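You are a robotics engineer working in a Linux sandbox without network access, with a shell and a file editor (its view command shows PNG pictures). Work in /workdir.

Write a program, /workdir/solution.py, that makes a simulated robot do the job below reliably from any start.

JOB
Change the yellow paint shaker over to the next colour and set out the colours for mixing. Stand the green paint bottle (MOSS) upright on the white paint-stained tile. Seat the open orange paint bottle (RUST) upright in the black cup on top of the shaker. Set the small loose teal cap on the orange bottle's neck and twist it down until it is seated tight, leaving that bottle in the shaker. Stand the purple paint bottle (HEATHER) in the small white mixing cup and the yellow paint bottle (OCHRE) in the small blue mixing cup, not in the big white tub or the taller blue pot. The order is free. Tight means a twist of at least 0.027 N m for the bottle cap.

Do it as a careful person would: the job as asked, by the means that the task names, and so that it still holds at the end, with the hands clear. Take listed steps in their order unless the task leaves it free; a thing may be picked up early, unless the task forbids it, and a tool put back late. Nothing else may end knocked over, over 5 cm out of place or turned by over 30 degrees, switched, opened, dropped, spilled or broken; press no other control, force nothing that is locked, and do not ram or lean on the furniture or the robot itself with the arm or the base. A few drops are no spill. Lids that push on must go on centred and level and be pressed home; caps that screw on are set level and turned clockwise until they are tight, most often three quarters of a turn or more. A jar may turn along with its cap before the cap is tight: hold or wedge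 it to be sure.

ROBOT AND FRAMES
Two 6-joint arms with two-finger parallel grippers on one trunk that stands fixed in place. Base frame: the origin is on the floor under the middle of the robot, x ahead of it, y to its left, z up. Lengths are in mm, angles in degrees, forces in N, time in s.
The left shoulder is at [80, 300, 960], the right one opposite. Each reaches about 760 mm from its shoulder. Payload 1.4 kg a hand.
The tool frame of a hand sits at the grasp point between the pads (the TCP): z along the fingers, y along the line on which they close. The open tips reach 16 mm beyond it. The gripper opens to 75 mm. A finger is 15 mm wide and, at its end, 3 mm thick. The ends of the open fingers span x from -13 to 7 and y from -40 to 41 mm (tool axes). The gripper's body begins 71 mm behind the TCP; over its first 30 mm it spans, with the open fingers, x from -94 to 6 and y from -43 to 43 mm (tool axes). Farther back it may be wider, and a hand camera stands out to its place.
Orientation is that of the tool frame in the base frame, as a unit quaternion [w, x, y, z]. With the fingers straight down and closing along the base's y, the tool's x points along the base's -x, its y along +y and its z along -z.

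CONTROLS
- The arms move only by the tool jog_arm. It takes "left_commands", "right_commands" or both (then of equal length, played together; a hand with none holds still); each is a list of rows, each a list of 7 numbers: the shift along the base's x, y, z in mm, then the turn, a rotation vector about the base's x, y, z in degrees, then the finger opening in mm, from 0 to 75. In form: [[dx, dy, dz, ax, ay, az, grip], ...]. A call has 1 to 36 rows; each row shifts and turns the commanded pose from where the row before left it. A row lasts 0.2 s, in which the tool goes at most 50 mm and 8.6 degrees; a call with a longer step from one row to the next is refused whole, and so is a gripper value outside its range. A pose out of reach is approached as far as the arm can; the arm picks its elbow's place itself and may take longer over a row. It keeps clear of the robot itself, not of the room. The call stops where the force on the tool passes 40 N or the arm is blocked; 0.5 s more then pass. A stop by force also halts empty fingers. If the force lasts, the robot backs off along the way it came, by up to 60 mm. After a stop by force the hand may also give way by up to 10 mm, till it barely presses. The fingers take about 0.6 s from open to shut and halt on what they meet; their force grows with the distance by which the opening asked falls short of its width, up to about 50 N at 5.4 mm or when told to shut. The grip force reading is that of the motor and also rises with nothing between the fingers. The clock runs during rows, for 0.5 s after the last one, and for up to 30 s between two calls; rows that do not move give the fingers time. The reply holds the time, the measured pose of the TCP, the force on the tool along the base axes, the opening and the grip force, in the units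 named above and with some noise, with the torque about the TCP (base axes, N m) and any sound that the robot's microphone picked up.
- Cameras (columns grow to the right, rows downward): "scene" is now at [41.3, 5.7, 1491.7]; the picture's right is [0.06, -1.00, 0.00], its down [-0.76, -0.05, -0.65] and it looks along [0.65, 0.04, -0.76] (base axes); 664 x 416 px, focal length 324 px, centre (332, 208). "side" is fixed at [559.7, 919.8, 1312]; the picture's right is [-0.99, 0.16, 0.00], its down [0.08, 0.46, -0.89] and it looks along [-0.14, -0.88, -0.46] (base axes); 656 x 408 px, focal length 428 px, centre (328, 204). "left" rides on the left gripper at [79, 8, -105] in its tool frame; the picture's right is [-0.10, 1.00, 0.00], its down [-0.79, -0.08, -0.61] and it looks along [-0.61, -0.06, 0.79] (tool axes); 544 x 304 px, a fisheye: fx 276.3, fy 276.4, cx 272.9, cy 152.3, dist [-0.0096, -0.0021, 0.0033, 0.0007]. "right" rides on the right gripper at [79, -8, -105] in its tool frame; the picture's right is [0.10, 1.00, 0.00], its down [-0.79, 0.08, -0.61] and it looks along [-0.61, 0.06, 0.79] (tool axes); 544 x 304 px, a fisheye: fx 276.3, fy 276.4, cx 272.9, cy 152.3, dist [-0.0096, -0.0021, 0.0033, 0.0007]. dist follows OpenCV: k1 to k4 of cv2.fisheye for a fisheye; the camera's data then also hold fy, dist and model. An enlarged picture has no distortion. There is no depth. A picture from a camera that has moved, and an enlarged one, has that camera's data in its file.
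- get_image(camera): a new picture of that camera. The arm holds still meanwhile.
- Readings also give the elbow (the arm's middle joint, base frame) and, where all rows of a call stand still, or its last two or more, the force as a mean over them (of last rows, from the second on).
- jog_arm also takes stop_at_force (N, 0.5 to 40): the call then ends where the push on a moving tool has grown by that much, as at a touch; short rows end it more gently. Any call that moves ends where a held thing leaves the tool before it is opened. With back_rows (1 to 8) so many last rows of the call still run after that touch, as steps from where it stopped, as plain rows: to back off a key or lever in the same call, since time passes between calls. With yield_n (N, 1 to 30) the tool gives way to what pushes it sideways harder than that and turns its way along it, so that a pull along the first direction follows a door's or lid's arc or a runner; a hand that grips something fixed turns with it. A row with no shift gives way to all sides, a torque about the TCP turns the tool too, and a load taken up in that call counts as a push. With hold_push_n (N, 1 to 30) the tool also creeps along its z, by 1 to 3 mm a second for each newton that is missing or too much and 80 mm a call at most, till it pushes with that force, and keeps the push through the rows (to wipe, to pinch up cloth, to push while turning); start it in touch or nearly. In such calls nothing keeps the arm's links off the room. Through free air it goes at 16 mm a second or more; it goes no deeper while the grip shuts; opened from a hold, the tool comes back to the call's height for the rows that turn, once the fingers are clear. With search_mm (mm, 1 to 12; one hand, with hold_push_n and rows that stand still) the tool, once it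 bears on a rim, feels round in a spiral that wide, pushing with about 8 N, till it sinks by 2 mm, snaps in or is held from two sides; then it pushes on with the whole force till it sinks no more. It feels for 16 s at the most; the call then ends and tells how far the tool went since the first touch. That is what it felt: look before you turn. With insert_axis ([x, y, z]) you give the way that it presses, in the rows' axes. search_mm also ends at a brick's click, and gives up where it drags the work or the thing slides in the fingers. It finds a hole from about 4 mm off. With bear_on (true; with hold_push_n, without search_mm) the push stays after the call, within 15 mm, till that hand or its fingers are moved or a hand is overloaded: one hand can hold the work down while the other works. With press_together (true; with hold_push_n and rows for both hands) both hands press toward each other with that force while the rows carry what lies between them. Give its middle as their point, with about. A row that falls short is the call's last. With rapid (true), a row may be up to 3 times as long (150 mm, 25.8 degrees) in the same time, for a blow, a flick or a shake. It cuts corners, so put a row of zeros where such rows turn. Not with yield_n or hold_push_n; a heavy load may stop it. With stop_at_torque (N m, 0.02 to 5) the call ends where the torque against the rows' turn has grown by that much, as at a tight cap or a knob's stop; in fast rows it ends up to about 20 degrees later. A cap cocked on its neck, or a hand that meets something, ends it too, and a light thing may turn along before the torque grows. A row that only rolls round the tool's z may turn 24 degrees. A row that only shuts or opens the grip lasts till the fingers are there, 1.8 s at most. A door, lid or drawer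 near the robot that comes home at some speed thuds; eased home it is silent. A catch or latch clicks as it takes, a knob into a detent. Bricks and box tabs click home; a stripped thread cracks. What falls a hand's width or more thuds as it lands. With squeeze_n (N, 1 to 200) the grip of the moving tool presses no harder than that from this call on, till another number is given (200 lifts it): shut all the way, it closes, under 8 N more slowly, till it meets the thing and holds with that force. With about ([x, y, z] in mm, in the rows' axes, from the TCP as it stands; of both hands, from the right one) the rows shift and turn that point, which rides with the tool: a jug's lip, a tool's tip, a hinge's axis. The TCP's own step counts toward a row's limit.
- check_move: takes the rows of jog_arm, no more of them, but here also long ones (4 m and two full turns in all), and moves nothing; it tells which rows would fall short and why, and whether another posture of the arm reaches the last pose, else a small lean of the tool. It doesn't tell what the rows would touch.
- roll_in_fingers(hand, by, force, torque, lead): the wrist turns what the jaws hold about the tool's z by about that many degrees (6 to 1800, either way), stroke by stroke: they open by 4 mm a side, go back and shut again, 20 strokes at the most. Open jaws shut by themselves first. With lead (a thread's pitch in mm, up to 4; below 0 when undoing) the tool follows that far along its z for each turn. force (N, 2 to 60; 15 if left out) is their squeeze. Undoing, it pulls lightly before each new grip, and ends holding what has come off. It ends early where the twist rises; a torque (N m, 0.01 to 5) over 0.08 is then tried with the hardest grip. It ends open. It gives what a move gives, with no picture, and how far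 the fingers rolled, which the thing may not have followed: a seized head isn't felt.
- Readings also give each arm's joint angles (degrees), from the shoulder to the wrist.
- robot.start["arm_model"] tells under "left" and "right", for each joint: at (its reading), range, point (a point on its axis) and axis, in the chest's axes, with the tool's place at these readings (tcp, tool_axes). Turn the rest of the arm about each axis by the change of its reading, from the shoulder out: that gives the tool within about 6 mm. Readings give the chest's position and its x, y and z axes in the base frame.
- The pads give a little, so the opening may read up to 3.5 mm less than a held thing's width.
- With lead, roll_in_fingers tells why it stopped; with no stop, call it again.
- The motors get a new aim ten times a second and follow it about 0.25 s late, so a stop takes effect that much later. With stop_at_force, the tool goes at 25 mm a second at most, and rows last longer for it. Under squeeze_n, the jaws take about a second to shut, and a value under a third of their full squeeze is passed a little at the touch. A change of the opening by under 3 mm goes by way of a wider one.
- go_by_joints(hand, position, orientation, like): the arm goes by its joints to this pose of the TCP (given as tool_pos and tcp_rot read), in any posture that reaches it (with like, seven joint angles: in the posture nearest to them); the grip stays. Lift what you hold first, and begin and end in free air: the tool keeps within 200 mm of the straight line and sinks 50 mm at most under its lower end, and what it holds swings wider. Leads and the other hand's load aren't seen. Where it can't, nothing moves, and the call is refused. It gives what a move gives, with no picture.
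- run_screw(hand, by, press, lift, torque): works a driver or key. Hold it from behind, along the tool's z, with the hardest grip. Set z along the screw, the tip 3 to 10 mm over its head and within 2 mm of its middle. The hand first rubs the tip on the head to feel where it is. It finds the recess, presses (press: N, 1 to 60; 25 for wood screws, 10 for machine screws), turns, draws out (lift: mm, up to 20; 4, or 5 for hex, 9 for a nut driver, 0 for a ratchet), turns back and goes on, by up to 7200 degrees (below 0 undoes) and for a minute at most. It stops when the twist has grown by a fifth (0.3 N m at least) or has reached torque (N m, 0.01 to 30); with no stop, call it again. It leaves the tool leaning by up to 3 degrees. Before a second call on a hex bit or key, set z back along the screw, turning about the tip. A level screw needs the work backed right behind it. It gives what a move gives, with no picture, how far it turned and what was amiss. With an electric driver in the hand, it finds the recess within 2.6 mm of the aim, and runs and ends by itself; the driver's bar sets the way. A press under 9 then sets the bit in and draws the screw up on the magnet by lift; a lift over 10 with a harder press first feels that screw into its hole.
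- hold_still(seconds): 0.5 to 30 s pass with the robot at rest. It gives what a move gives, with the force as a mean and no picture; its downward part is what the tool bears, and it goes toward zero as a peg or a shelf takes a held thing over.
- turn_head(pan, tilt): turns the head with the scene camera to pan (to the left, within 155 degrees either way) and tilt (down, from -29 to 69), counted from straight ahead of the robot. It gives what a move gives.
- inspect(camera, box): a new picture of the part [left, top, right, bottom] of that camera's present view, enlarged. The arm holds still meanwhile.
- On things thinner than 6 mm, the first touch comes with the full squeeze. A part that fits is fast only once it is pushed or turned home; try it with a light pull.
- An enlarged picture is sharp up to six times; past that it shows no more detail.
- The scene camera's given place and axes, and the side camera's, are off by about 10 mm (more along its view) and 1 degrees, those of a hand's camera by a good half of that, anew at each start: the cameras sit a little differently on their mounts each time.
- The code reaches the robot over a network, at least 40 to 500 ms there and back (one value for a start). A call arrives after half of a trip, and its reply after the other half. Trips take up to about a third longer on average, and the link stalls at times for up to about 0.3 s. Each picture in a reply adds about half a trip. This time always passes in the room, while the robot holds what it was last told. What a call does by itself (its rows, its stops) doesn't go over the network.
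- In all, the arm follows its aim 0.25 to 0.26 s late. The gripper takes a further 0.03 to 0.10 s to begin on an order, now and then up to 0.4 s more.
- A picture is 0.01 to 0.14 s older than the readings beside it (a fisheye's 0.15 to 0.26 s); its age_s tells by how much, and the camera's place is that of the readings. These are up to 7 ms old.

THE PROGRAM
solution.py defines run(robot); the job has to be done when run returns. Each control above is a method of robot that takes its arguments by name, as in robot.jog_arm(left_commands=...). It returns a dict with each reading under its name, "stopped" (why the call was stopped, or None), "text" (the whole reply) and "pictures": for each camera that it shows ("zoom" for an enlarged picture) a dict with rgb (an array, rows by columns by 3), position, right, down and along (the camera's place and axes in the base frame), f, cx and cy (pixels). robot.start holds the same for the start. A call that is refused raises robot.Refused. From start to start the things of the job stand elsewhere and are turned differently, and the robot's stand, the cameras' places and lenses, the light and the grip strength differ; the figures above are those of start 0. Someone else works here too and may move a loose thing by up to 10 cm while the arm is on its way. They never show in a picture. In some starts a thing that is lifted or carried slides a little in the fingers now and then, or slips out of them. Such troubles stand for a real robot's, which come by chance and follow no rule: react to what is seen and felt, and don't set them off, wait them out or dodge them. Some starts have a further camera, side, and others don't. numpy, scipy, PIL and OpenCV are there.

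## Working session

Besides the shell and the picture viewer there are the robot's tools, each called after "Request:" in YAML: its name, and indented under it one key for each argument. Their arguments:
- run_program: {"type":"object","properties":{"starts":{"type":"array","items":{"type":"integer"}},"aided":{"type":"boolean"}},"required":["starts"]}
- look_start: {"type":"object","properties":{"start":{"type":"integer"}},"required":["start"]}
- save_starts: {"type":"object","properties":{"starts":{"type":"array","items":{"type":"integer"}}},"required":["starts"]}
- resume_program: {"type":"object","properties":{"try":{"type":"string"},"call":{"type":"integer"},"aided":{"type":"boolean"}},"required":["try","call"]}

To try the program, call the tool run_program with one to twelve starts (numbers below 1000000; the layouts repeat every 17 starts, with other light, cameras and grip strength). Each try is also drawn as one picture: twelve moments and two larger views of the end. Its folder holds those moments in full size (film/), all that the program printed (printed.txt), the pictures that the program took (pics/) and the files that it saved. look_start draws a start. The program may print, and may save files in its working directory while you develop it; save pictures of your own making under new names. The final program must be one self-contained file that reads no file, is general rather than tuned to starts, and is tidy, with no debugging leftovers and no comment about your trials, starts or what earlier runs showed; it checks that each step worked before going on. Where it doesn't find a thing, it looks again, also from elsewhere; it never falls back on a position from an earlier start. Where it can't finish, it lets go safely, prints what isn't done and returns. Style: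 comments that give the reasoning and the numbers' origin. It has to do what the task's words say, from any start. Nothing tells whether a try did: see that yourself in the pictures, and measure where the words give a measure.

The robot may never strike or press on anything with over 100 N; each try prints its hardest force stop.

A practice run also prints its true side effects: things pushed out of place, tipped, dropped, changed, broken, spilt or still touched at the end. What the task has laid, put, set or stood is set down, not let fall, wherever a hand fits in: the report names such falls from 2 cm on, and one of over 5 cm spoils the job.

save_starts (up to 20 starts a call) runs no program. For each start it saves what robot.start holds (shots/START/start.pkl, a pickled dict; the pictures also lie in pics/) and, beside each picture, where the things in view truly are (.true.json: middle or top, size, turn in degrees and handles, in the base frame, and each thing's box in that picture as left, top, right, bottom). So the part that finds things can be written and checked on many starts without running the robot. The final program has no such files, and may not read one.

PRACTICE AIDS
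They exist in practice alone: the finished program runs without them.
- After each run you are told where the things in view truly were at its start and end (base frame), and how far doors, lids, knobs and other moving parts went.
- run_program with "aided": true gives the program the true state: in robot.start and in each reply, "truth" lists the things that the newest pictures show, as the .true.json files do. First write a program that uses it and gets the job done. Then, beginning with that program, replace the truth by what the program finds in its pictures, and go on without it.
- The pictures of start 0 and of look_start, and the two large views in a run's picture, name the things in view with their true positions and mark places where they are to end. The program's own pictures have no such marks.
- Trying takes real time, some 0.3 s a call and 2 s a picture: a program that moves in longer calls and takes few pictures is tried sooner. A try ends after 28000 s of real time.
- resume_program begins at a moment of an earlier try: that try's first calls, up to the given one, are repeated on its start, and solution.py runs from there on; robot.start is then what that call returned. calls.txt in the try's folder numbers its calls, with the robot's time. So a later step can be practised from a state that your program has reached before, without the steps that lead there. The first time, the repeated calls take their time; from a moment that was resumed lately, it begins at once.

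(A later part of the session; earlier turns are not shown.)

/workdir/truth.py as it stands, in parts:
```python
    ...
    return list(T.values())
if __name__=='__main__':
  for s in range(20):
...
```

View /workdir/v/sc0.png

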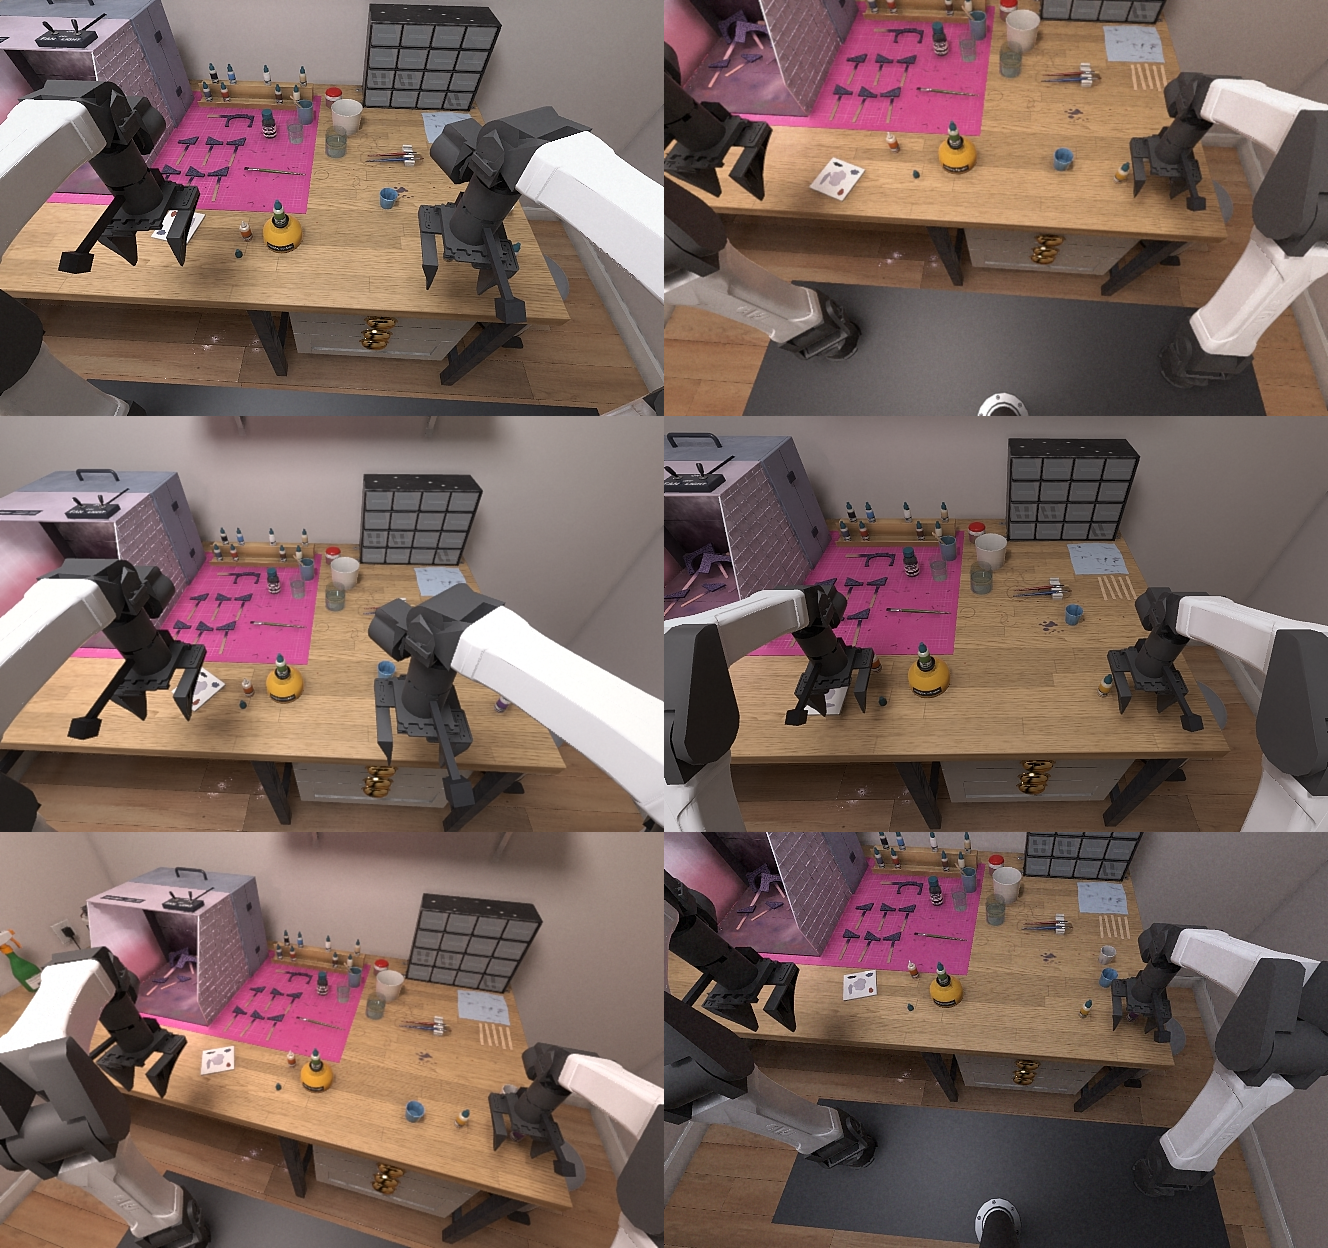

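View /workdir/v/a.png

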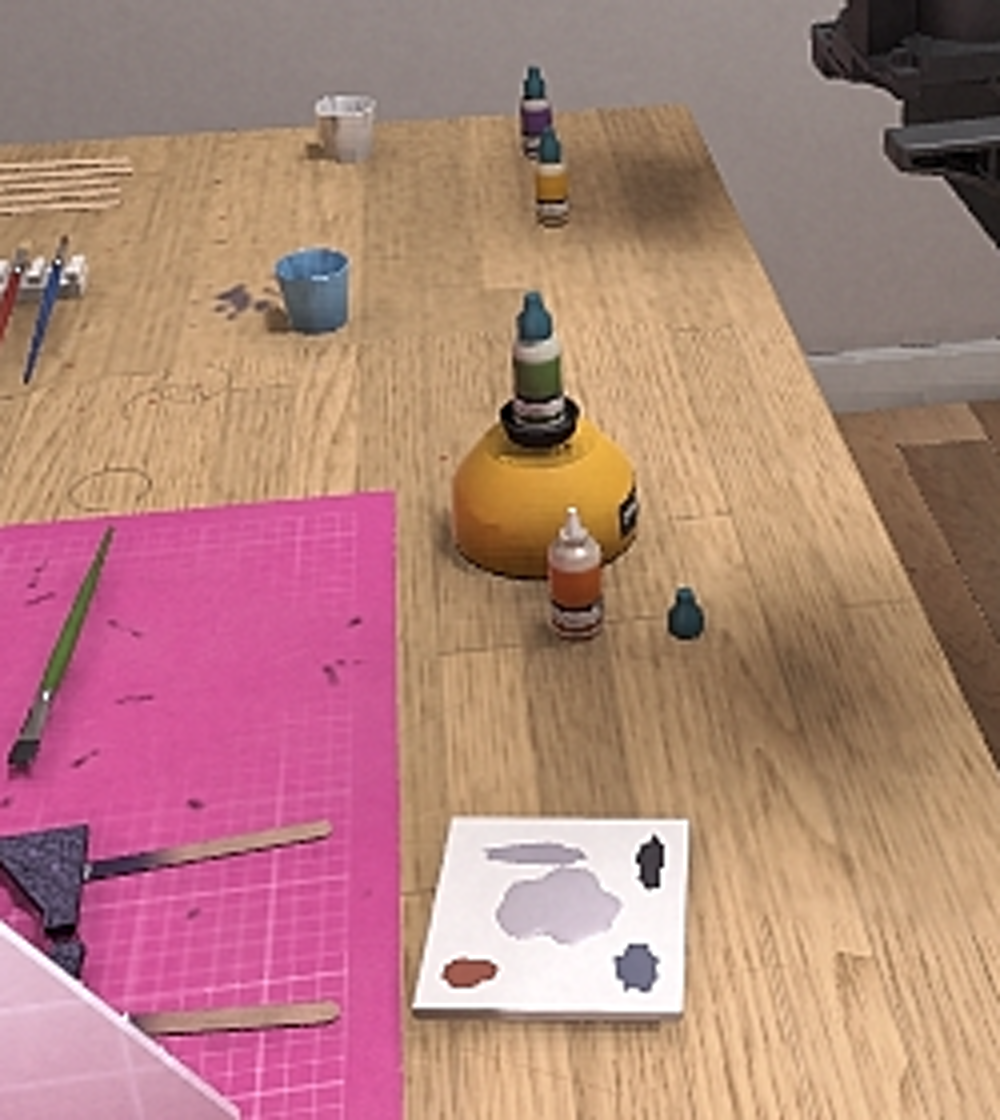

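```bash
cd /workdir; cat > solution.py <<'E'
import numpy as np, pickle, os, sys, time
def proj(p,P):
    d=np.array(P,float)-p['position']
    return np.array([p['cx']+p['f']*(d@p['right'])/(d@p['along']),p['cy']+p['f']*(d@p['down'])/(d@p['along'])])
def run(robot):
    print(os.getcwd(), [a for a in dir(robot) if not a.startswith('_')])
    log=[]
    S=robot.start['pictures']
    def ins(cam,box):
        r=robot.inspect(camera=cam,box=[float(b) for b in box]); log.append(r)
        z=r['pictures']['zoom']; print(cam,box,{a:(b if a!='rgb' else b.shape) for a,b in z.items()}); return r
    for cam in('side','scene'):
        for P,w in(([520,150,880],45),([490,245,830],36),([648,-121,820],30)):
            u=proj(S[cam],P); r=ins(cam,[u[0]-w,u[1]-w,u[0]+w,u[1]+w])
    print(r['text'])
    ins('left',[130,60,410,240]); ins('left',[0,0,544,304]); ins('left',[160,140,270,220])
    r=robot.jog_arm(left_commands=[[20,-5,-12,0,0,0,75]]*8); print(r['text'],list(r), list(r['pictures'])); log.append(r)
    r=robot.get_image(camera='left'); print(r['text'],list(r)); log.append(r)
    r=robot.jog_arm(left_commands=[[0,0,0,0,0,0,25]]*2); print(r['text']); log.append(r)
    ins('left',[130,60,410,240])
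    r=robot.jog_arm(left_commands=[[0,0,0,0,0,0,0]]*2); print(r['text']); log.append(r)
    ins('left',[130,60,410,240])
    for cam in('side','scene'):
        u=proj(S[cam],np.array(r['left_tool_pos'])+[0,0,50]); w=90
        ins(cam,[u[0]-w,max(0,u[1]-w),u[0]+w,u[1]+w])
    r=robot.check_move(left_commands=[[400,0,0,0,0,0,0]]); print(r)
    r=robot.turn_head(pan=-20,tilt=50); print(r['text'],list(r['pictures']))
    r=robot.hold_still(seconds=1); print(r['text'])
    pickle.dump(log,open('log.pkl','wb'))
E
```

```text
(no output)
```

Request:
run_program:
  starts: [0]
  aided: true

```text
start 0: the program ran to its end; ended at 10 s after 20 calls; force stops 0; side effects: none; picture: runs/002_start0/film.png
truly, at the start (base frame, mm): paint bottle middle [520.0, 150.0, 900.0], turned -90.0 degrees; palette tile middle [538.0, 426.0, 803.0], turned -11.0 degrees; paint bottle middle [512.0, 240.0, 834.0], turned -106.0 degrees; paint shaker cup top [520.0, 150.0, 866.0], turned -90.0 degrees; paint bottle middle [480.0, -400.0, 834.0], turned -90.0 degrees; mixing cup middle [633.0, -426.0, 821.0], turned 66.0 degrees; paint bottle middle [480.0, -260.0, 834.0], turned -90.0 degrees; mixing cup middle [648.0, -121.0, 821.0], turned 20.0 degrees; bottle cap middle [480.0, -260.0, 863.0], turned -90.0 degrees; bottle cap middle [460.0, 250.0, 811.0], turned -90.0 degrees; bottle cap middle [520.0, 150.0, 929.0], turned -90.0 degrees; shaker cup middle [520.0, 150.0, 865.0], slid to -0.0 (shut 0.0, open 4.0); paint shaker middle [520.0, 150.0, 828.0], turned -90.0 degrees; bottle cap middle [480.0, -400.0, 863.0], turned -90.0 degrees
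truly, at the end (base frame, mm): paint bottle middle [520.0, 150.0, 900.0], turned -90.0 degrees; palette tile middle [538.0, 426.0, 803.0], turned -11.0 degrees; paint bottle middle [512.0, 240.0, 834.0], turned -106.0 degrees; paint shaker cup top [520.0, 150.0, 866.0], turned -90.0 degrees; paint bottle middle [480.0, -400.0, 834.0], turned -90.0 degrees; mixing cup middle [633.0, -426.0, 821.0], turned 66.0 degrees; paint bottle middle [480.0, -260.0, 834.0], turned -90.0 degrees; mixing cup middle [648.0, -121.0, 821.0], turned 20.0 degrees; bottle cap middle [520.0, 150.0, 929.0], turned -90.0 degrees; bottle cap middle [460.0, 250.0, 811.0], turned -90.0 degrees; shaker cup middle [520.0, 150.0, 865.0], slid to -0.0 (shut 0.0, open 4.0); paint shaker middle [520.0, 150.0, 828.0], turned -90.0 degrees; bottle cap middle [480.0, -260.0, 863.0], turned -90.0 degrees; left-hand brick wing wall middle [695.0, 376.0, 806.0], turned -87.0 degrees; flat paintbrush middle [755.0, 210.0, 806.0], turned 86.0 degrees; right-hand brick wing wall middle [690.0, 445.0, 806.0], turned -93.0 degrees
truly, parts that move: shaker cup slides from 0 (shut) to 4 (open) mm: -0 at the start, -0 to -0 on the way, -0 at the end
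 811.0], 'size': [18.0, 18.0, 22.0], 'yaw': -90.0, 'tilt': 0, 'foot_top_z': [800.0, 822.0]}, {'name': 'shaker cup', 'centre': [520.0, 150.0, 865.0], 'moves': 'slides', 'axis': [0.0, 0.0, -1.0], 'now': -0.0, 'shut_open': [0.0, 4.0]}, {'name': 'paint shaker', 'centre': [520.0, 150.0, 828.0], 'size': [100.0, 100.0, 56.0], 'yaw': -90.0, 'tilt': 0, 'foot_top_z': [800.0, 856.0]}, {'name': 'bottle cap', 'centre': [480.0, -260.0, 863.0], 'size': [18.0, 18.0, 22.0], 'yaw': -90.0, 'tilt': 0, 'foot_top_z': [851.0, 874.0]}, {'name': 'left-hand brick wing wall', 'centre': [695.0, 376.0, 806.0], 'size': [56.0, 136.0, 9.0], 'yaw': -87.0, 'tilt': 0, 'foot_top_z': [802.0, 811.0]}, {'name': 'flat paintbrush', 'centre': [755.0, 210.0, 806.0], 'size': [190.0, 12.0, 10.0], 'yaw': 86.0, 'tilt': 1, 'foot_top_z': [800.0, 813.0]}, {'name': 'right-hand brick wing wall', 'centre': [690.0, 445.0, 806.0], 'size': [56.0, 136.0, 9.0], 'yaw': -93.0, 'tilt': 0, 'foot_top_z': [802.0, 811.0]}], 'pictures': {}}
time_s: 8.0
left_tool_pos: [468.5, 261.9, 940.3]
left_tcp_rot: [0.008, 0.007, 1.0, 0.002]
left_force: [-0.3, 0.2, 0.3]
left_ft_torque: [0.01, 0.01, -0.02]
left_finger_gap: 0.0
left_grasp_force: 37.9
left_joint angles: [5.0, 42.9, 0.0, 54.5, 81.7, 90.3, 4.2]
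left_elbow: [258.9, 282.9, 1153.0]
right_tool_pos: [284.1, -172.7, 1032.7]
right_tcp_rot: [0.0, -0.002, 1.0, 0.004]
right_force: [-1.0, -0.4, -0.7]
right_ft_torque: [0.02, 0.01, 0.01]
right_finger_gap: 75.0
right_grasp_force: 0.1
right_joint angles: [25.1, 6.3, 0.0, 85.9, 87.6, 89.5, 24.9]
right_elbow: [104.1, -279.1, 1222.1]
chest position: [-0.0, -0.1, 960.0]
chest axes: [[1.0, 0.0, 0.0], [0.0, 1.0, 0.0], [0.0, 0.0, 1.0]]
head pan, tilt: [-20.1, 50.1] []
time_s: 9.6
left_tool_pos: [468.5, 261.8, 940.2]
left_tcp_rot: [0.008, 0.007, 1.0, 0.002]
left_force: [-1.7, 0.6, 0.0]
left_mean force: [-1.14, 0.88, 0.17]
left_ft_torque: [0.01, 0.02, -0.04]
left_finger_gap: 0.0
left_grasp_force: 38.2
left_joint angles: [5.0, 42.9, 0.0, 54.5, 81.7, 90.3, 4.2]
left_elbow: [258.9, 282.9, 1153.0]
right_tool_pos: [284.1, -172.7, 1032.7]
right_tcp_rot: [0.0, -0.002, 1.0, 0.004]
right_force: [-0.5, -0.2, -0.1]
right_mean force: [0.1, -0.08, 0.1]
right_ft_torque: [0.01, -0.04, 0.02]
right_finger_gap: 75.0
right_grasp_force: 0.0
right_joint angles: [25.1, 6.3, 0.0, 85.9, 87.6, 89.5, 24.9]
right_elbow: [104.1, -279.1, 1222.1]
chest position: [-0.0, -0.1, 960.0]
chest axes: [[1.0, 0.0, 0.0], [0.0, 1.0, 0.0], [0.0, 0.0, 1.0]]
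head pan, tilt: [-20.1, 50.1]
```

```bash
cd /workdir; ls runs runs/002_start0 runs/002_start0/*/; cut -c1-420 runs/002_start0/printed.txt | grep -v '^right_\|^chest' | head -75; cat runs/002_start0/calls.txt | cut -c1-200
```

```text
runs:
002_start0

runs/002_start0:
calls.txt
film
film.png
log.pkl
pics
printed.txt
solution.py

runs/002_start0/film/:
00_0s.png
01_0s.png
02_0s.png
03_6s.png
04_6s.png
05_6s.png
06_6s.png
07_6s.png
08_6s.png
09_10s.png
10_10s.png
11_10s.png

runs/002_start0/pics/:
000_left.json
000_left.png
000_right.json
000_right.png
000_scene.json
000_scene.png
000_side.json
000_side.png
001_zoom.json
001_zoom.png
002_zoom.json
002_zoom.png
003_zoom.json
003_zoom.png
004_zoom.json
004_zoom.png
005_zoom.json
005_zoom.png
006_zoom.json
006_zoom.png
007_zoom.json
007_zoom.png
008_zoom.json
008_zoom.png
009_zoom.json
009_zoom.png
011_left.json
011_left.png
013_zoom.json
013_zoom.png
016_zoom.json
016_zoom.png
017_zoom.json
017_zoom.png
018_zoom.json
018_zoom.png
/workdir/runs/002_start0 ['Refused', 'start']
side [np.float64(240.99951430373233), np.float64(173.5514360106772), np.float64(330.9995143037323), np.float64(263.5514360106772)] {'position': array([ 559.7,  919.8, 1312. ]), 'right': array([-0.9866,  0.1629,  0.    ]), 'down': array([ 0.0751,  0.4552, -0.8872]), 'along': array([-0.1445, -0.8754, -0.4614]), 'f': 1940.9, 'cx': 518.4, 'cy': 137.8, 'age_s': 0.115, 'rgb': (408, 656, 3)}
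side [np.float64(270.5952176419053), np.float64(227.924055663118), np.float64(342.5952176419053), np.float64(299.924055663118)] {'position': array([ 559.7,  919.8, 1312. ]), 'right': array([-0.9866,  0.1629,  0.    ]), 'down': array([ 0.0751,  0.4552, -0.8872]), 'along': array([-0.1445, -0.8754, -0.4614]), 'f': 2426.2, 'cx': 449.3, 'cy': -135.4, 'age_s': 0.101, 'rgb': (408, 656, 3)}
side [np.float64(200.3628796617832), np.float64(162.3448455314222), np.float64(260.3628796617832), np.float64(222.3448455314222)] {'position': array([ 559.7,  919.8, 1312. ]), 'right': array([-0.9866,  0.1629,  0.    ]), 'down': array([ 0.0751,  0.4552, -0.8872]), 'along': array([-0.1445, -0.8754, -0.4614]), 'f': 2911.4, 'cx': 991.7, 'cy': 283.6, 'age_s': 0.111, 'rgb': (408, 656, 3)}
scene [np.float64(240.06730331211537), np.float64(175.43818919725564), np.float64(330.06730331211537), np.float64(265.4381891972556)] {'position': array([  41.3,    5.7, 1491.7]), 'right': array([ 0.0645, -0.9979,  0.    ]), 'down': array([-0.7563, -0.0489, -0.6524]), 'along': array([ 0.651 ,  0.0421, -0.7579]), 'f': 1497.0, 'cx': 548.8, 'cy': 150.7, 'age_s': 0.1, 'rgb': (416, 664, 3)}
scene [np.float64(211.38958136452635), np.float64(204.51783485811154), np.float64(283.38958136452635), np.float64(276.51783485811154)] {'position': array([  41.3,    5.7, 1491.7]), 'right': array([ 0.0645, -0.9979,  0.    ]), 'down': array([-0.7563, -0.0489, -0.6524]), 'along': array([ 0.651 ,  0.0421, -0.7579]), 'f': 1871.2, 'cx': 820.8, 'cy': 20.2, 'age_s': 0.096, 'rgb': (416, 664, 3)}
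scene [np.float64(361.6223861148149), np.float64(172.78901436432224), np.float64(421.6223861148149), np.float64(232.78901436432224)] {'position': array([  41.3,    5.7, 1491.7]), 'right': array([ 0.0645, -0.9979,  0.    ]), 'down': array([-0.7563, -0.0489, -0.6524]), 'along': array([ 0.651 ,  0.0421, -0.7579]), 'f': 2245.5, 'cx': -81.2, 'cy': 244.1, 'age_s': 0.103, 'rgb': (416, 664, 3)}
6.93 times; it has an f, cx and cy of its own
left [130, 60, 410, 240] {'position': array([ 226.2,  308.3, 1137.9]), 'right': array([0.1083, 0.9941, 0.0078]), 'down': array([ 0.7836, -0.0902,  0.6147]), 'along': array([ 0.6117, -0.0604, -0.7888]), 'f': 466.9, 'cx': 278.7, 'cy': 276.7, 'age_s': 0.173, 'rgb': (544, 544, 3)}
left [0, 0, 544, 304] {'position': array([ 226.2,  308.3, 1137.9]), 'right': array([0.1083, 0.9941, 0.0078]), 'down': array([ 0.7836, -0.0902,  0.6147]), 'along': array([ 0.6117, -0.0604, -0.7888]), 'f': 126.9, 'cx': 271.8, 'cy': 271.8, 'age_s': 0.18, 'rgb': (544, 544, 3)}
left [160, 140, 270, 220] {'position': array([ 226.2,  308.3, 1137.9]), 'right': array([0.1083, 0.9941, 0.0078]), 'down': array([ 0.7836, -0.0902,  0.6147]), 'along': array([ 0.6117, -0.0604, -0.7888]), 'f': 1254.5, 'cx': 556.9, 'cy': 134.6, 'age_s': 0.156, 'rgb': (544, 544, 3)}
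time_s: 3.3
left_tool_pos: [467.7, 262.2, 940.1]
left_tcp_rot: [0.007, 0.006, 1.0, 0.002]
left_force: [-2.7, 1.1, -1.2]
left_ft_torque: [0.01, -0.07, -0.07]
left_finger_gap: 75.0
left_grasp_force: 0.0
left_joint angles: [5.0, 42.8, 0.0, 54.8, 81.7, 90.3, 4.3]
left_elbow: [258.8, 283.0, 1154.0]
left joints allow a turn about the tool's z of: [120.0, -110.0]
head pan, tilt: [3.7, 49.3] ['stopped', 'text', 'time_s', 'left_tool_pos', 'left_tcp_rot', 'left_force', 'left_ft_torque', 'left_finger_gap', 'left_grasp_force', 'left_joint angles', 'left_elbow', 'right_tool_pos', 'right_tcp_rot', 'right_force', 'right_ft_torque', 'right_finger_gap', 'right_grasp_force', 'right_joint angles', 'right_elbow', "left joints allow a turn about the tool's z of", 'chest position', 'chest a
taken ['stopped', 'text', 'taken', 'truth', 'pictures']
time_s: 4.9
left_tool_pos: [468.5, 262.0, 940.3]
left_tcp_rot: [0.008, 0.007, 1.0, 0.002]
left_force: [-1.4, 0.6, 0.1]
left_mean force: [-2.71, 0.8, -0.28]
left_ft_torque: [0.02, 0.04, -0.04]
left_finger_gap: 25.1
left_grasp_force: 0.0
left_joint angles: [5.0, 42.9, 0.0, 54.5, 81.7, 90.3, 4.2]
left_elbow: [258.9, 282.9, 1153.0]
left joints allow a turn about the tool's z of: [120.0, -110.0]
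head pan, tilt: [3.7, 49.3]
left [130, 60, 410, 240] {'position': array([ 387. ,  270.6, 1044.5]), 'right': array([0.1102, 0.9938, 0.0064]), 'down': array([ 0.7764, -0.0901,  0.6238]), 'along': array([ 0.6206, -0.0637, -0.7816]), 'f': 466.9, 'cx': 278.7, 'cy': 276.7, 'age_s': 0.152, 'rgb': (544, 544, 3)}
time_s: 6.2
left_tool_pos: [468.5, 261.9, 940.3]
left_tcp_rot: [0.008, 0.007, 1.0, 0.002]
left_force: [-0.6, -0.1, -0.1]
left_mean force: [-0.96, 0.67, 0.55]
left_ft_torque: [0.03, -0.03, -0.05]
left_finger_gap: 0.0
left_grasp_force: 37.6
left_joint angles: [5.0, 42.9, 0.0, 54.5, 81.7, 90.3, 4.2]
left_elbow: [258.9, 282.9, 1153.0]
left joints allow a turn about the tool's z of: [120.0, -110.0]
head pan, tilt: [3.7, 49.3]
left [130, 60, 410, 240] {'position': array([ 387.1,  270.5, 1044.5]), 'right': array([0.1103, 0.9938, 0.0065]), 'down': array([ 0.7763, -0.0903,  0.6239]), 'along': array([ 0.6207, -0.0637, -0.7815]), 'f': 466.9, 'cx': 278.7, 'cy': 276.7, 'age_s': 0.182, 'rgb': (544, 544, 3)}
side [np.float64(228.0198190627707), np.float64(101.86115818765512), np.float64(408.0198190627707), np.float64(281.8611581876551)] {'position': array([ 559.7,  919.8, 1312. ]), 'right': array([-0.9866,  0.1629,  0.    ]), 'down': array([ 0.0751,  0.4552, -0.8872]), 'along': array([-0.1445, -0.8754, -0.4614]), 'f': 970.5, 'cx': 350.7, 'cy': 231.4, 'age_s': 0.108, 'rgb': (408, 656, 3)}
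scene [np.float64(131.50611927219313), np.float64(113.90601354975382), np.float64(311.50611927219313), np.float64(293.9060135497538)] {'position': array([  41.3,    5.7, 1491.7]), 'right': array([ 0.0645, -0.9979,  0.    ]), 'down': array([-0.7563, -0.0489, -0.6524]), 'along': array([ 0.651 ,  0.0421, -0.7579]), 'f': 748.5, 'cx': 587.4, 'cy': 217.5, 'age_s': 0.107, 'rgb': (416, 664, 3)}
{'stopped': None, 'text': 'left hand would fall short: row 1 (row 1: joint 4 at its end (1 is at the shoulder); short by 379.0 mm and 0.0 degrees; no clear posture reaches the last pose from here)', 'left hand would fall short': 'row 1 (row 1: joint 4 at its end (1 is at the shoulder); short by 379.0 mm and 0.0 degrees; no clear posture reaches the last pose from here)', 'truth': [{'name': 'paint bottle', 'centre': [
time_s: 8.0
left_tool_pos: [468.5, 261.9, 940.3]
left_tcp_rot: [0.008, 0.007, 1.0, 0.002]
left_force: [-0.3, 0.2, 0.3]
left_ft_torque: [0.01, 0.01, -0.02]
left_finger_gap: 0.0
left_grasp_force: 37.9
left_joint angles: [5.0, 42.9, 0.0, 54.5, 81.7, 90.3, 4.2]
left_elbow: [258.9, 282.9, 1153.0]
head pan, tilt: [-20.1, 50.1] []
time_s: 9.6
left_tool_pos: [468.5, 261.8, 940.2]
left_tcp_rot: [0.008, 0.007, 1.0, 0.002]
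left_force: [-1.7, 0.6, 0.0]
left_mean force: [-1.14, 0.88, 0.17]
left_ft_torque: [0.01, 0.02, -0.04]
left_finger_gap: 0.0
left_grasp_force: 38.2
left_joint angles: [5.0, 42.9, 0.0, 54.5, 81.7, 90.3, 4.2]
left_elbow: [258.9, 282.9, 1153.0]
head pan, tilt: [-20.1, 50.1]
1 0.1 s inspect
2 0.2 s inspect
3 0.3 s inspect
4 0.4 s inspect
5 0.5 s inspect
6 0.7 s inspect
7 0.8 s inspect
8 1.0 s inspect
9 1.1 s inspect
10 3.3 s jog_arm
11 3.4 s get_image
12 4.9 s jog_arm
13 4.9 s inspect
14 6.2 s jog_arm
15 6.2 s inspect
16 6.4 s inspect
17 6.5 s inspect
18 6.6 s check_move
19 8.0 s turn_head
20 9.6 s hold_still
```

```bash
cd /workdir; cat > mont.py <<'E'
import sys,cv2,numpy as np
def mont(files,out,cols=2,scale=1.0,labels=True):
    ims=[cv2.imread(f) if isinstance(f,str) else f for f in files]
    ims=[cv2.resize(i,None,fx=scale,fy=scale,interpolation=cv2.INTER_AREA if scale<1 else cv2.INTER_CUBIC) for i in ims]
    h=max(i.shape[0] for i in ims); w=max(i.shape[1] for i in ims)
    rows=-(-len(ims)//cols); M=np.zeros((rows*h,cols*w,3),np.uint8)
    for k,i in enumerate(ims):
        y,x=k//cols*h,k%cols*w
        M[y:y+i.shape[0],x:x+i.shape[1]]=i
        if labels and isinstance(files[k],str): cv2.putText(M,files[k].split('/')[-1][:-4],(x+3,y+12),0,0.45,(0,255,0),1)
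    cv2.imwrite(out,M)
if __name__=='__main__':
    mont(sys.argv[3:],'/workdir/v/a.png',int(sys.argv[1]),float(sys.argv[2]))
E
cd runs/002_start0/pics; python3 ../../../mont.py 2 1 00[1-6]_zoom.png; cp /workdir/v/a.png /workdir/v/b.png;  python3 ../../../mont.py 3 1 007_zoom.png 013_zoom.png 016_zoom.png 011_left.png 017_zoom.png 018_zoom.png
```

```text
(no output)
```

View /workdir/v/b.png

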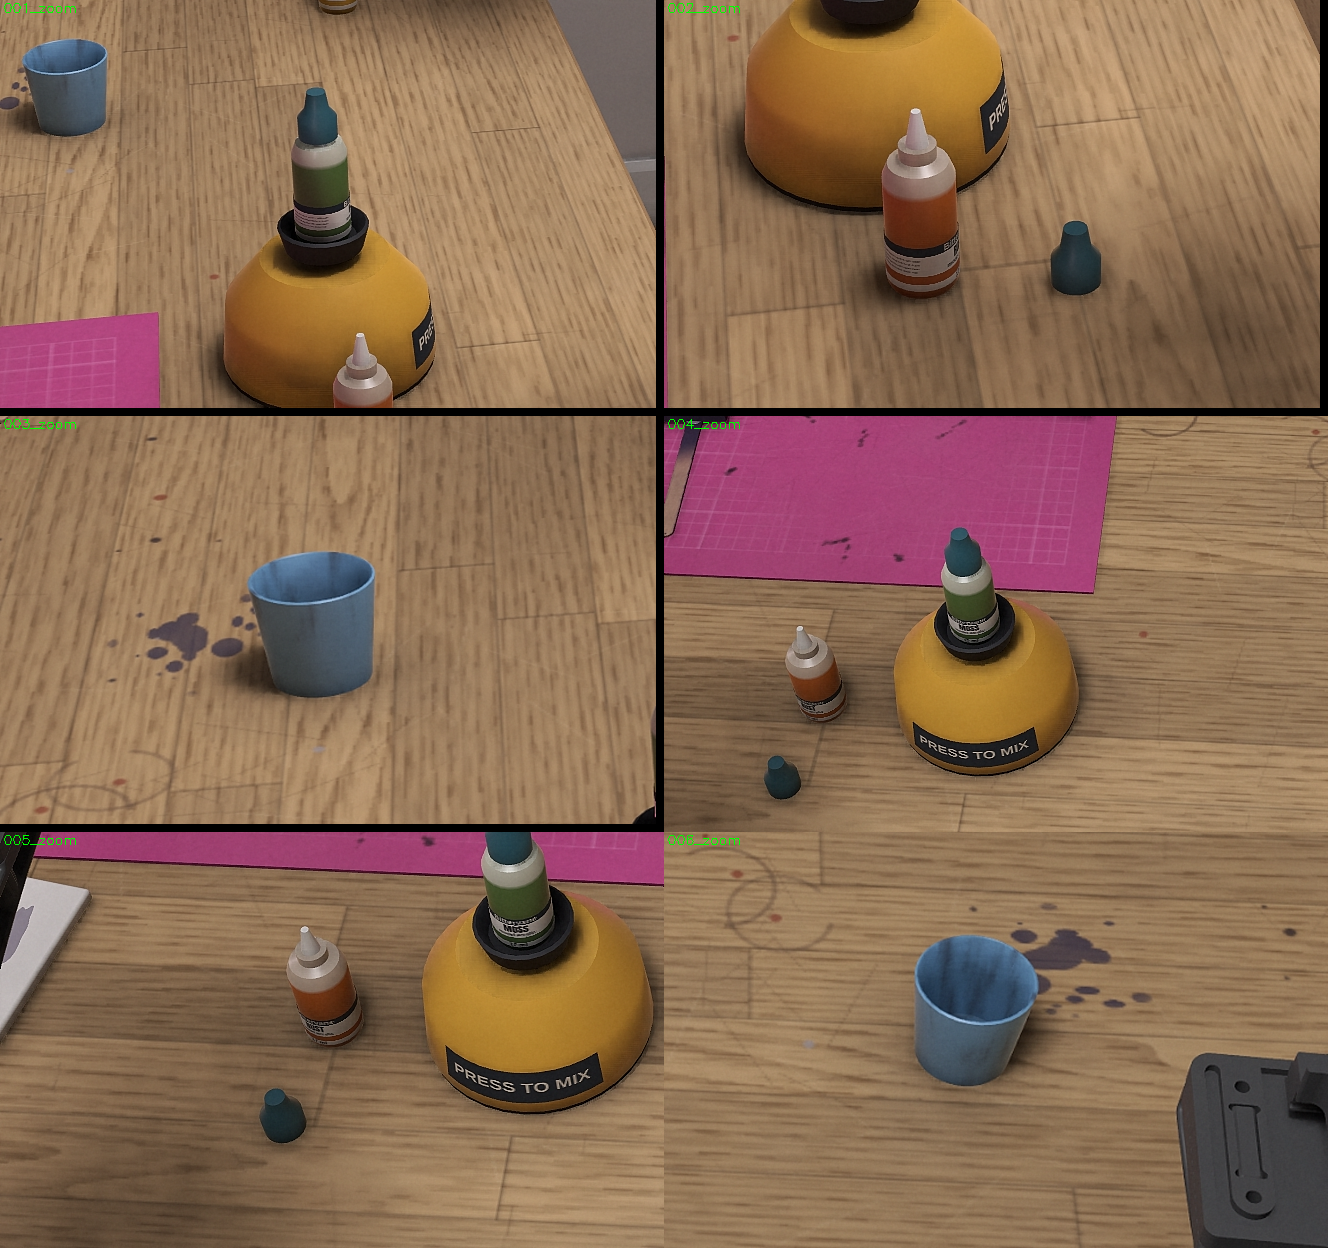

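View /workdir/v/a.png

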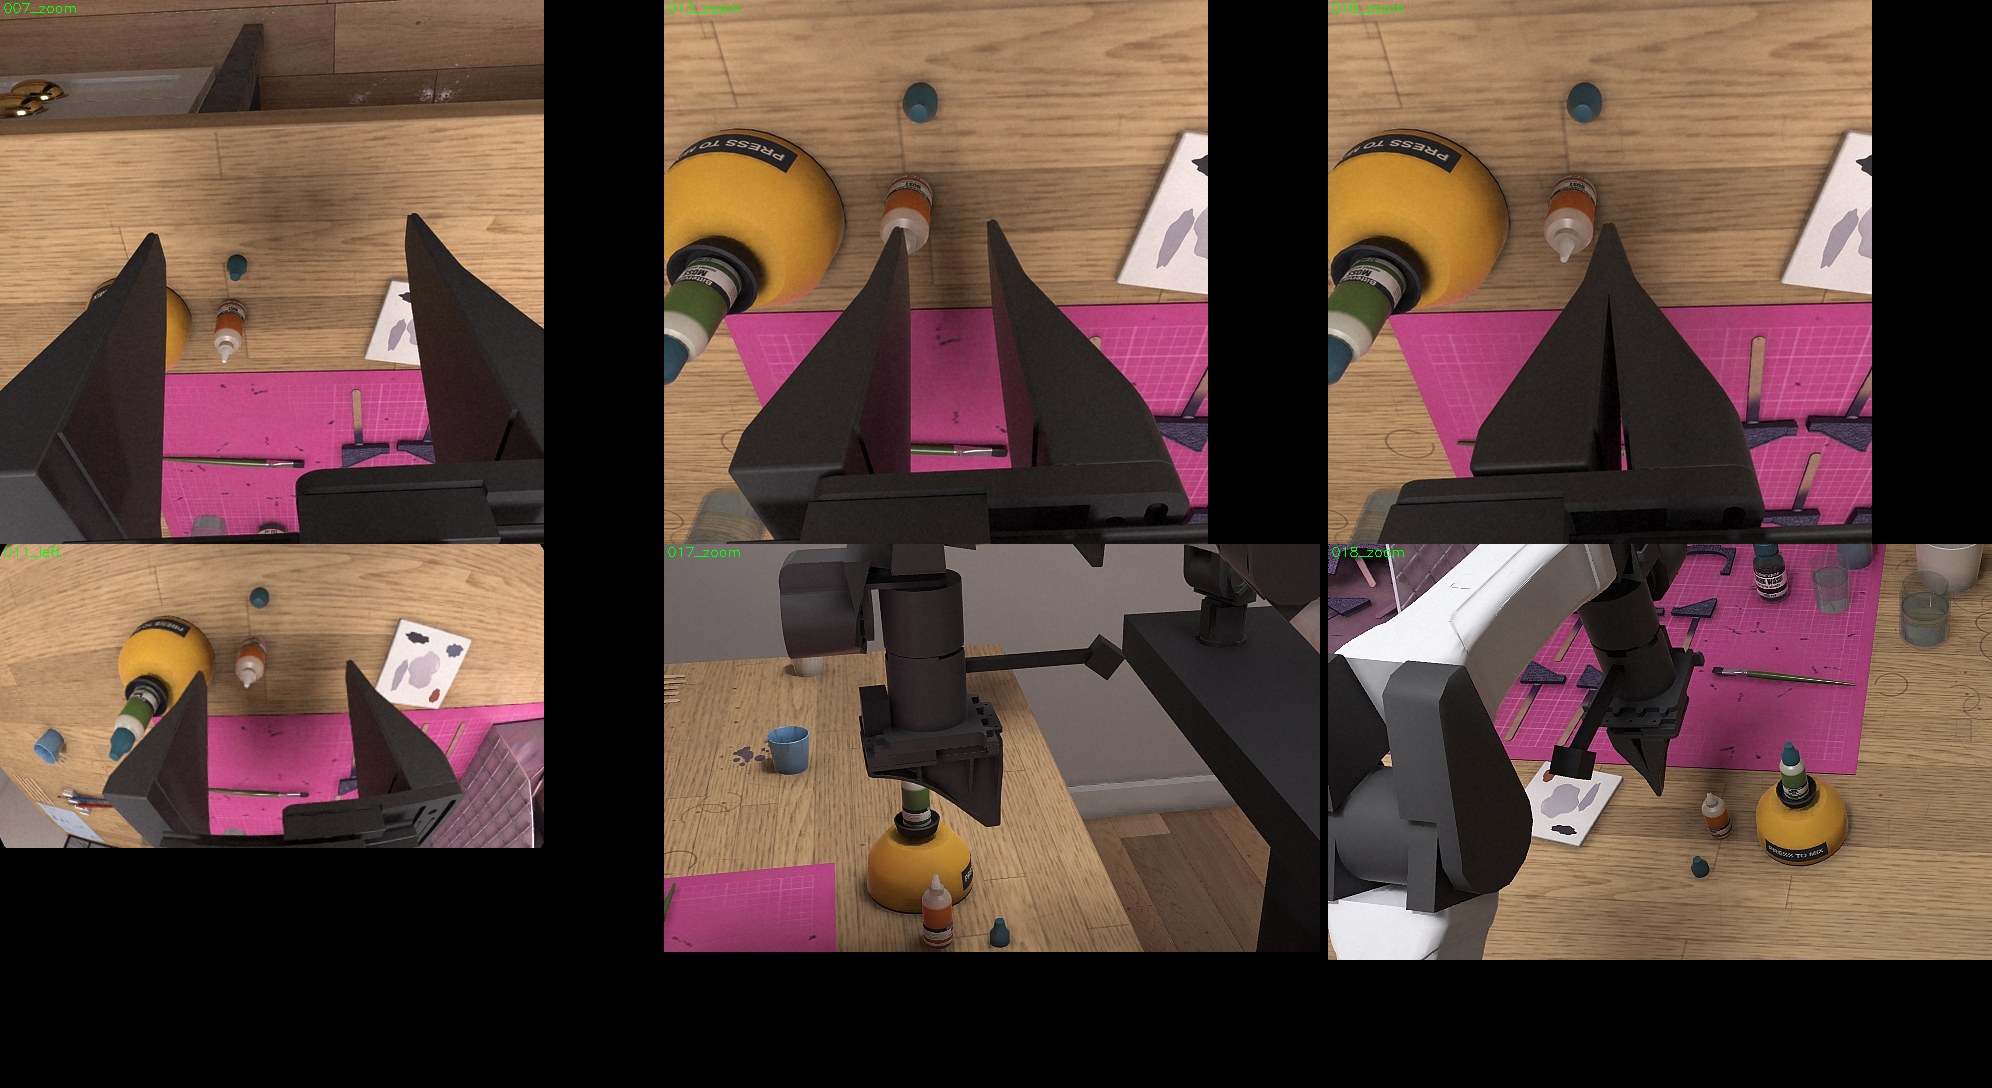

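```bash
cd /workdir; cat > base.py <<'E'
import numpy as np, pickle, time, cv2
from scipy.spatial.transform import Rotation as Rot
DOWN=np.diag([-1.,1,-1])
def rv(v): return Rot.from_rotvec(v,degrees=True).as_matrix()
def ori(yaw,pitch=0,roll=0): return rv([0,0,yaw])@rv([0,-pitch,0])@rv([roll,0,0])@DOWN
def proj(p,P):
    d=np.array(P,float)-p['position']
    return np.array([p['cx']+p['f']*(d@p['right'])/(d@p['along']),p['cy']+p['f']*(d@p['down'])/(d@p['along'])])
class B:
    def __init__(s,robot):
        s.r=robot; s.last=dict(robot.start); s.grip={'left':75,'right':75}; s.log=[]
        s.cmd={h:s.pose(h) for h in s.grip}
    def pose(s,h):
        q=s.last[h+'_tcp_rot']; return np.array(s.last[h+'_tool_pos']),Rot.from_quat(q,scalar_first=True).as_matrix()
    def note(s,r):
        s.last.update({k:v for k,v in r.items() if k!='pictures'}); return r
    def jog(s,h,rows,**k):
        return s.note(s.r.jog_arm(**{h+'_commands':[[float(x) for x in r] for r in rows]},**k))
    def go(s,h,p,R,step=30,ang=7,rest=0,**k):
        p0,R0=s.cmd[h]; d=np.array(p)-p0; w=Rot.from_matrix(R@R0.T).as_rotvec(degrees=True)
        n=int(max(1,np.ceil(np.linalg.norm(d)/step),np.ceil(np.linalg.norm(w)/ang)))
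        r=s.jog(h,[[*(d/n),*(w/n),s.grip[h]]]*n+[[0]*6+[s.grip[h]]]*rest,**k); s.cmd[h]=(np.array(p,float),R)
        p1,R1=s.pose(h)
        print(h,np.round(p,1),'err',np.round(p1-p,1),np.round(Rot.from_matrix(R1@R.T).as_rotvec(degrees=True),1),'F',r[h+'_force'],r['stopped'] or '')
        return r
    def setgrip(s,h,g,**k):
        s.grip[h]=g; return s.jog(h,[[0]*6+[g]]*2,**k)
    def ins(s,cam,box,tag=''):
        r=s.r.inspect(camera=cam,box=[float(b) for b in box]); z=r['pictures']['zoom']
        s.log.append(dict(cam=cam,tag=tag,pic=z,state={k:v for k,v in s.last.items() if k not in('pictures','text')},truth=r.get('truth'))); return z
    def save(s): pickle.dump(s.log,open('log.pkl','wb'))
E
cat base.py > solution.py; cat >> solution.py <<'E'
def run(robot):
    b=B(robot)
    for h,sg in(('left',1),('right',-1)):
        p,R=b.pose(h); b.go(h,[p[0],p[1],1030],R); b.go(h,[270,sg*450,1030],ori(sg*30)); b.go(h,[120,sg*560,1030],ori(sg*70))
    b.note(robot.turn_head(pan=0,tilt=50))
    b.ins('scene',[0,0,664,416],'full')
    for y in(120,215):
        for x in(30,175,320,465): b.ins('scene',[x,y,x+166,y+104],'tile4')
    for x in(30,200,370): b.ins('scene',[x,130,x+266,130+166],'tile2.5')
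    W=[272-170,152-100,272+170,152+100]
    def shot(h,tag):
        b.note(robot.hold_still(seconds=0.5)); b.ins(h,W,tag)
    for h,sg in(('left',1),('right',-1)):
        b.go(h,[270,sg*450,1030],ori(sg*30))
        for p,o in(([450,300,1000],(0,0)),([500,300,920],(0,0)),([500,300,920],(40,0)),([500,300,920],(-40,0)),([500,300,920],(-80,0)),([500,300,920],(0,0)),([450,450,920],(0,0)),([600,350,920],(0,0)),([600,300,1000],(0,0)),([520,150,1000],(0,0)),([520,0,1000],(-30,0)),([500,0,900],(-30,0)),([500,0,930],(-30,35)),([500,0,1000],(-45,45)),([480,300,1000],(0,0))):
            b.go(h,[p[0],sg*p[1],p[2]],ori(sg*o[0],o[1])); shot(h,'pose')
        b.go(h,[420,sg*330,910],ori(0,0)); shot(h,'pose')
        for g in(75,50,25,10,0):
            b.setgrip(h,g); b.ins(h,[272-100,152-60,272+100,152+60],'finger')
        b.setgrip(h,75)
        if h=='left':
          for ax in range(3):
            p=np.array([420.,330,910])
            for d in [1]*6+[-1]*10+[1]*4:
                p[ax]+=d; b.go(h,p,ori(0,0))
                if round(p[ax])%2==0: b.ins(h,W,'step%d'%ax)
        b.go(h,[400,sg*330,1030],ori(0)); b.go(h,[270,sg*450,1030],ori(sg*30)); b.go(h,[120,sg*560,1030],ori(sg*70))
    b.save()
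E
```

```text
(no output)
```

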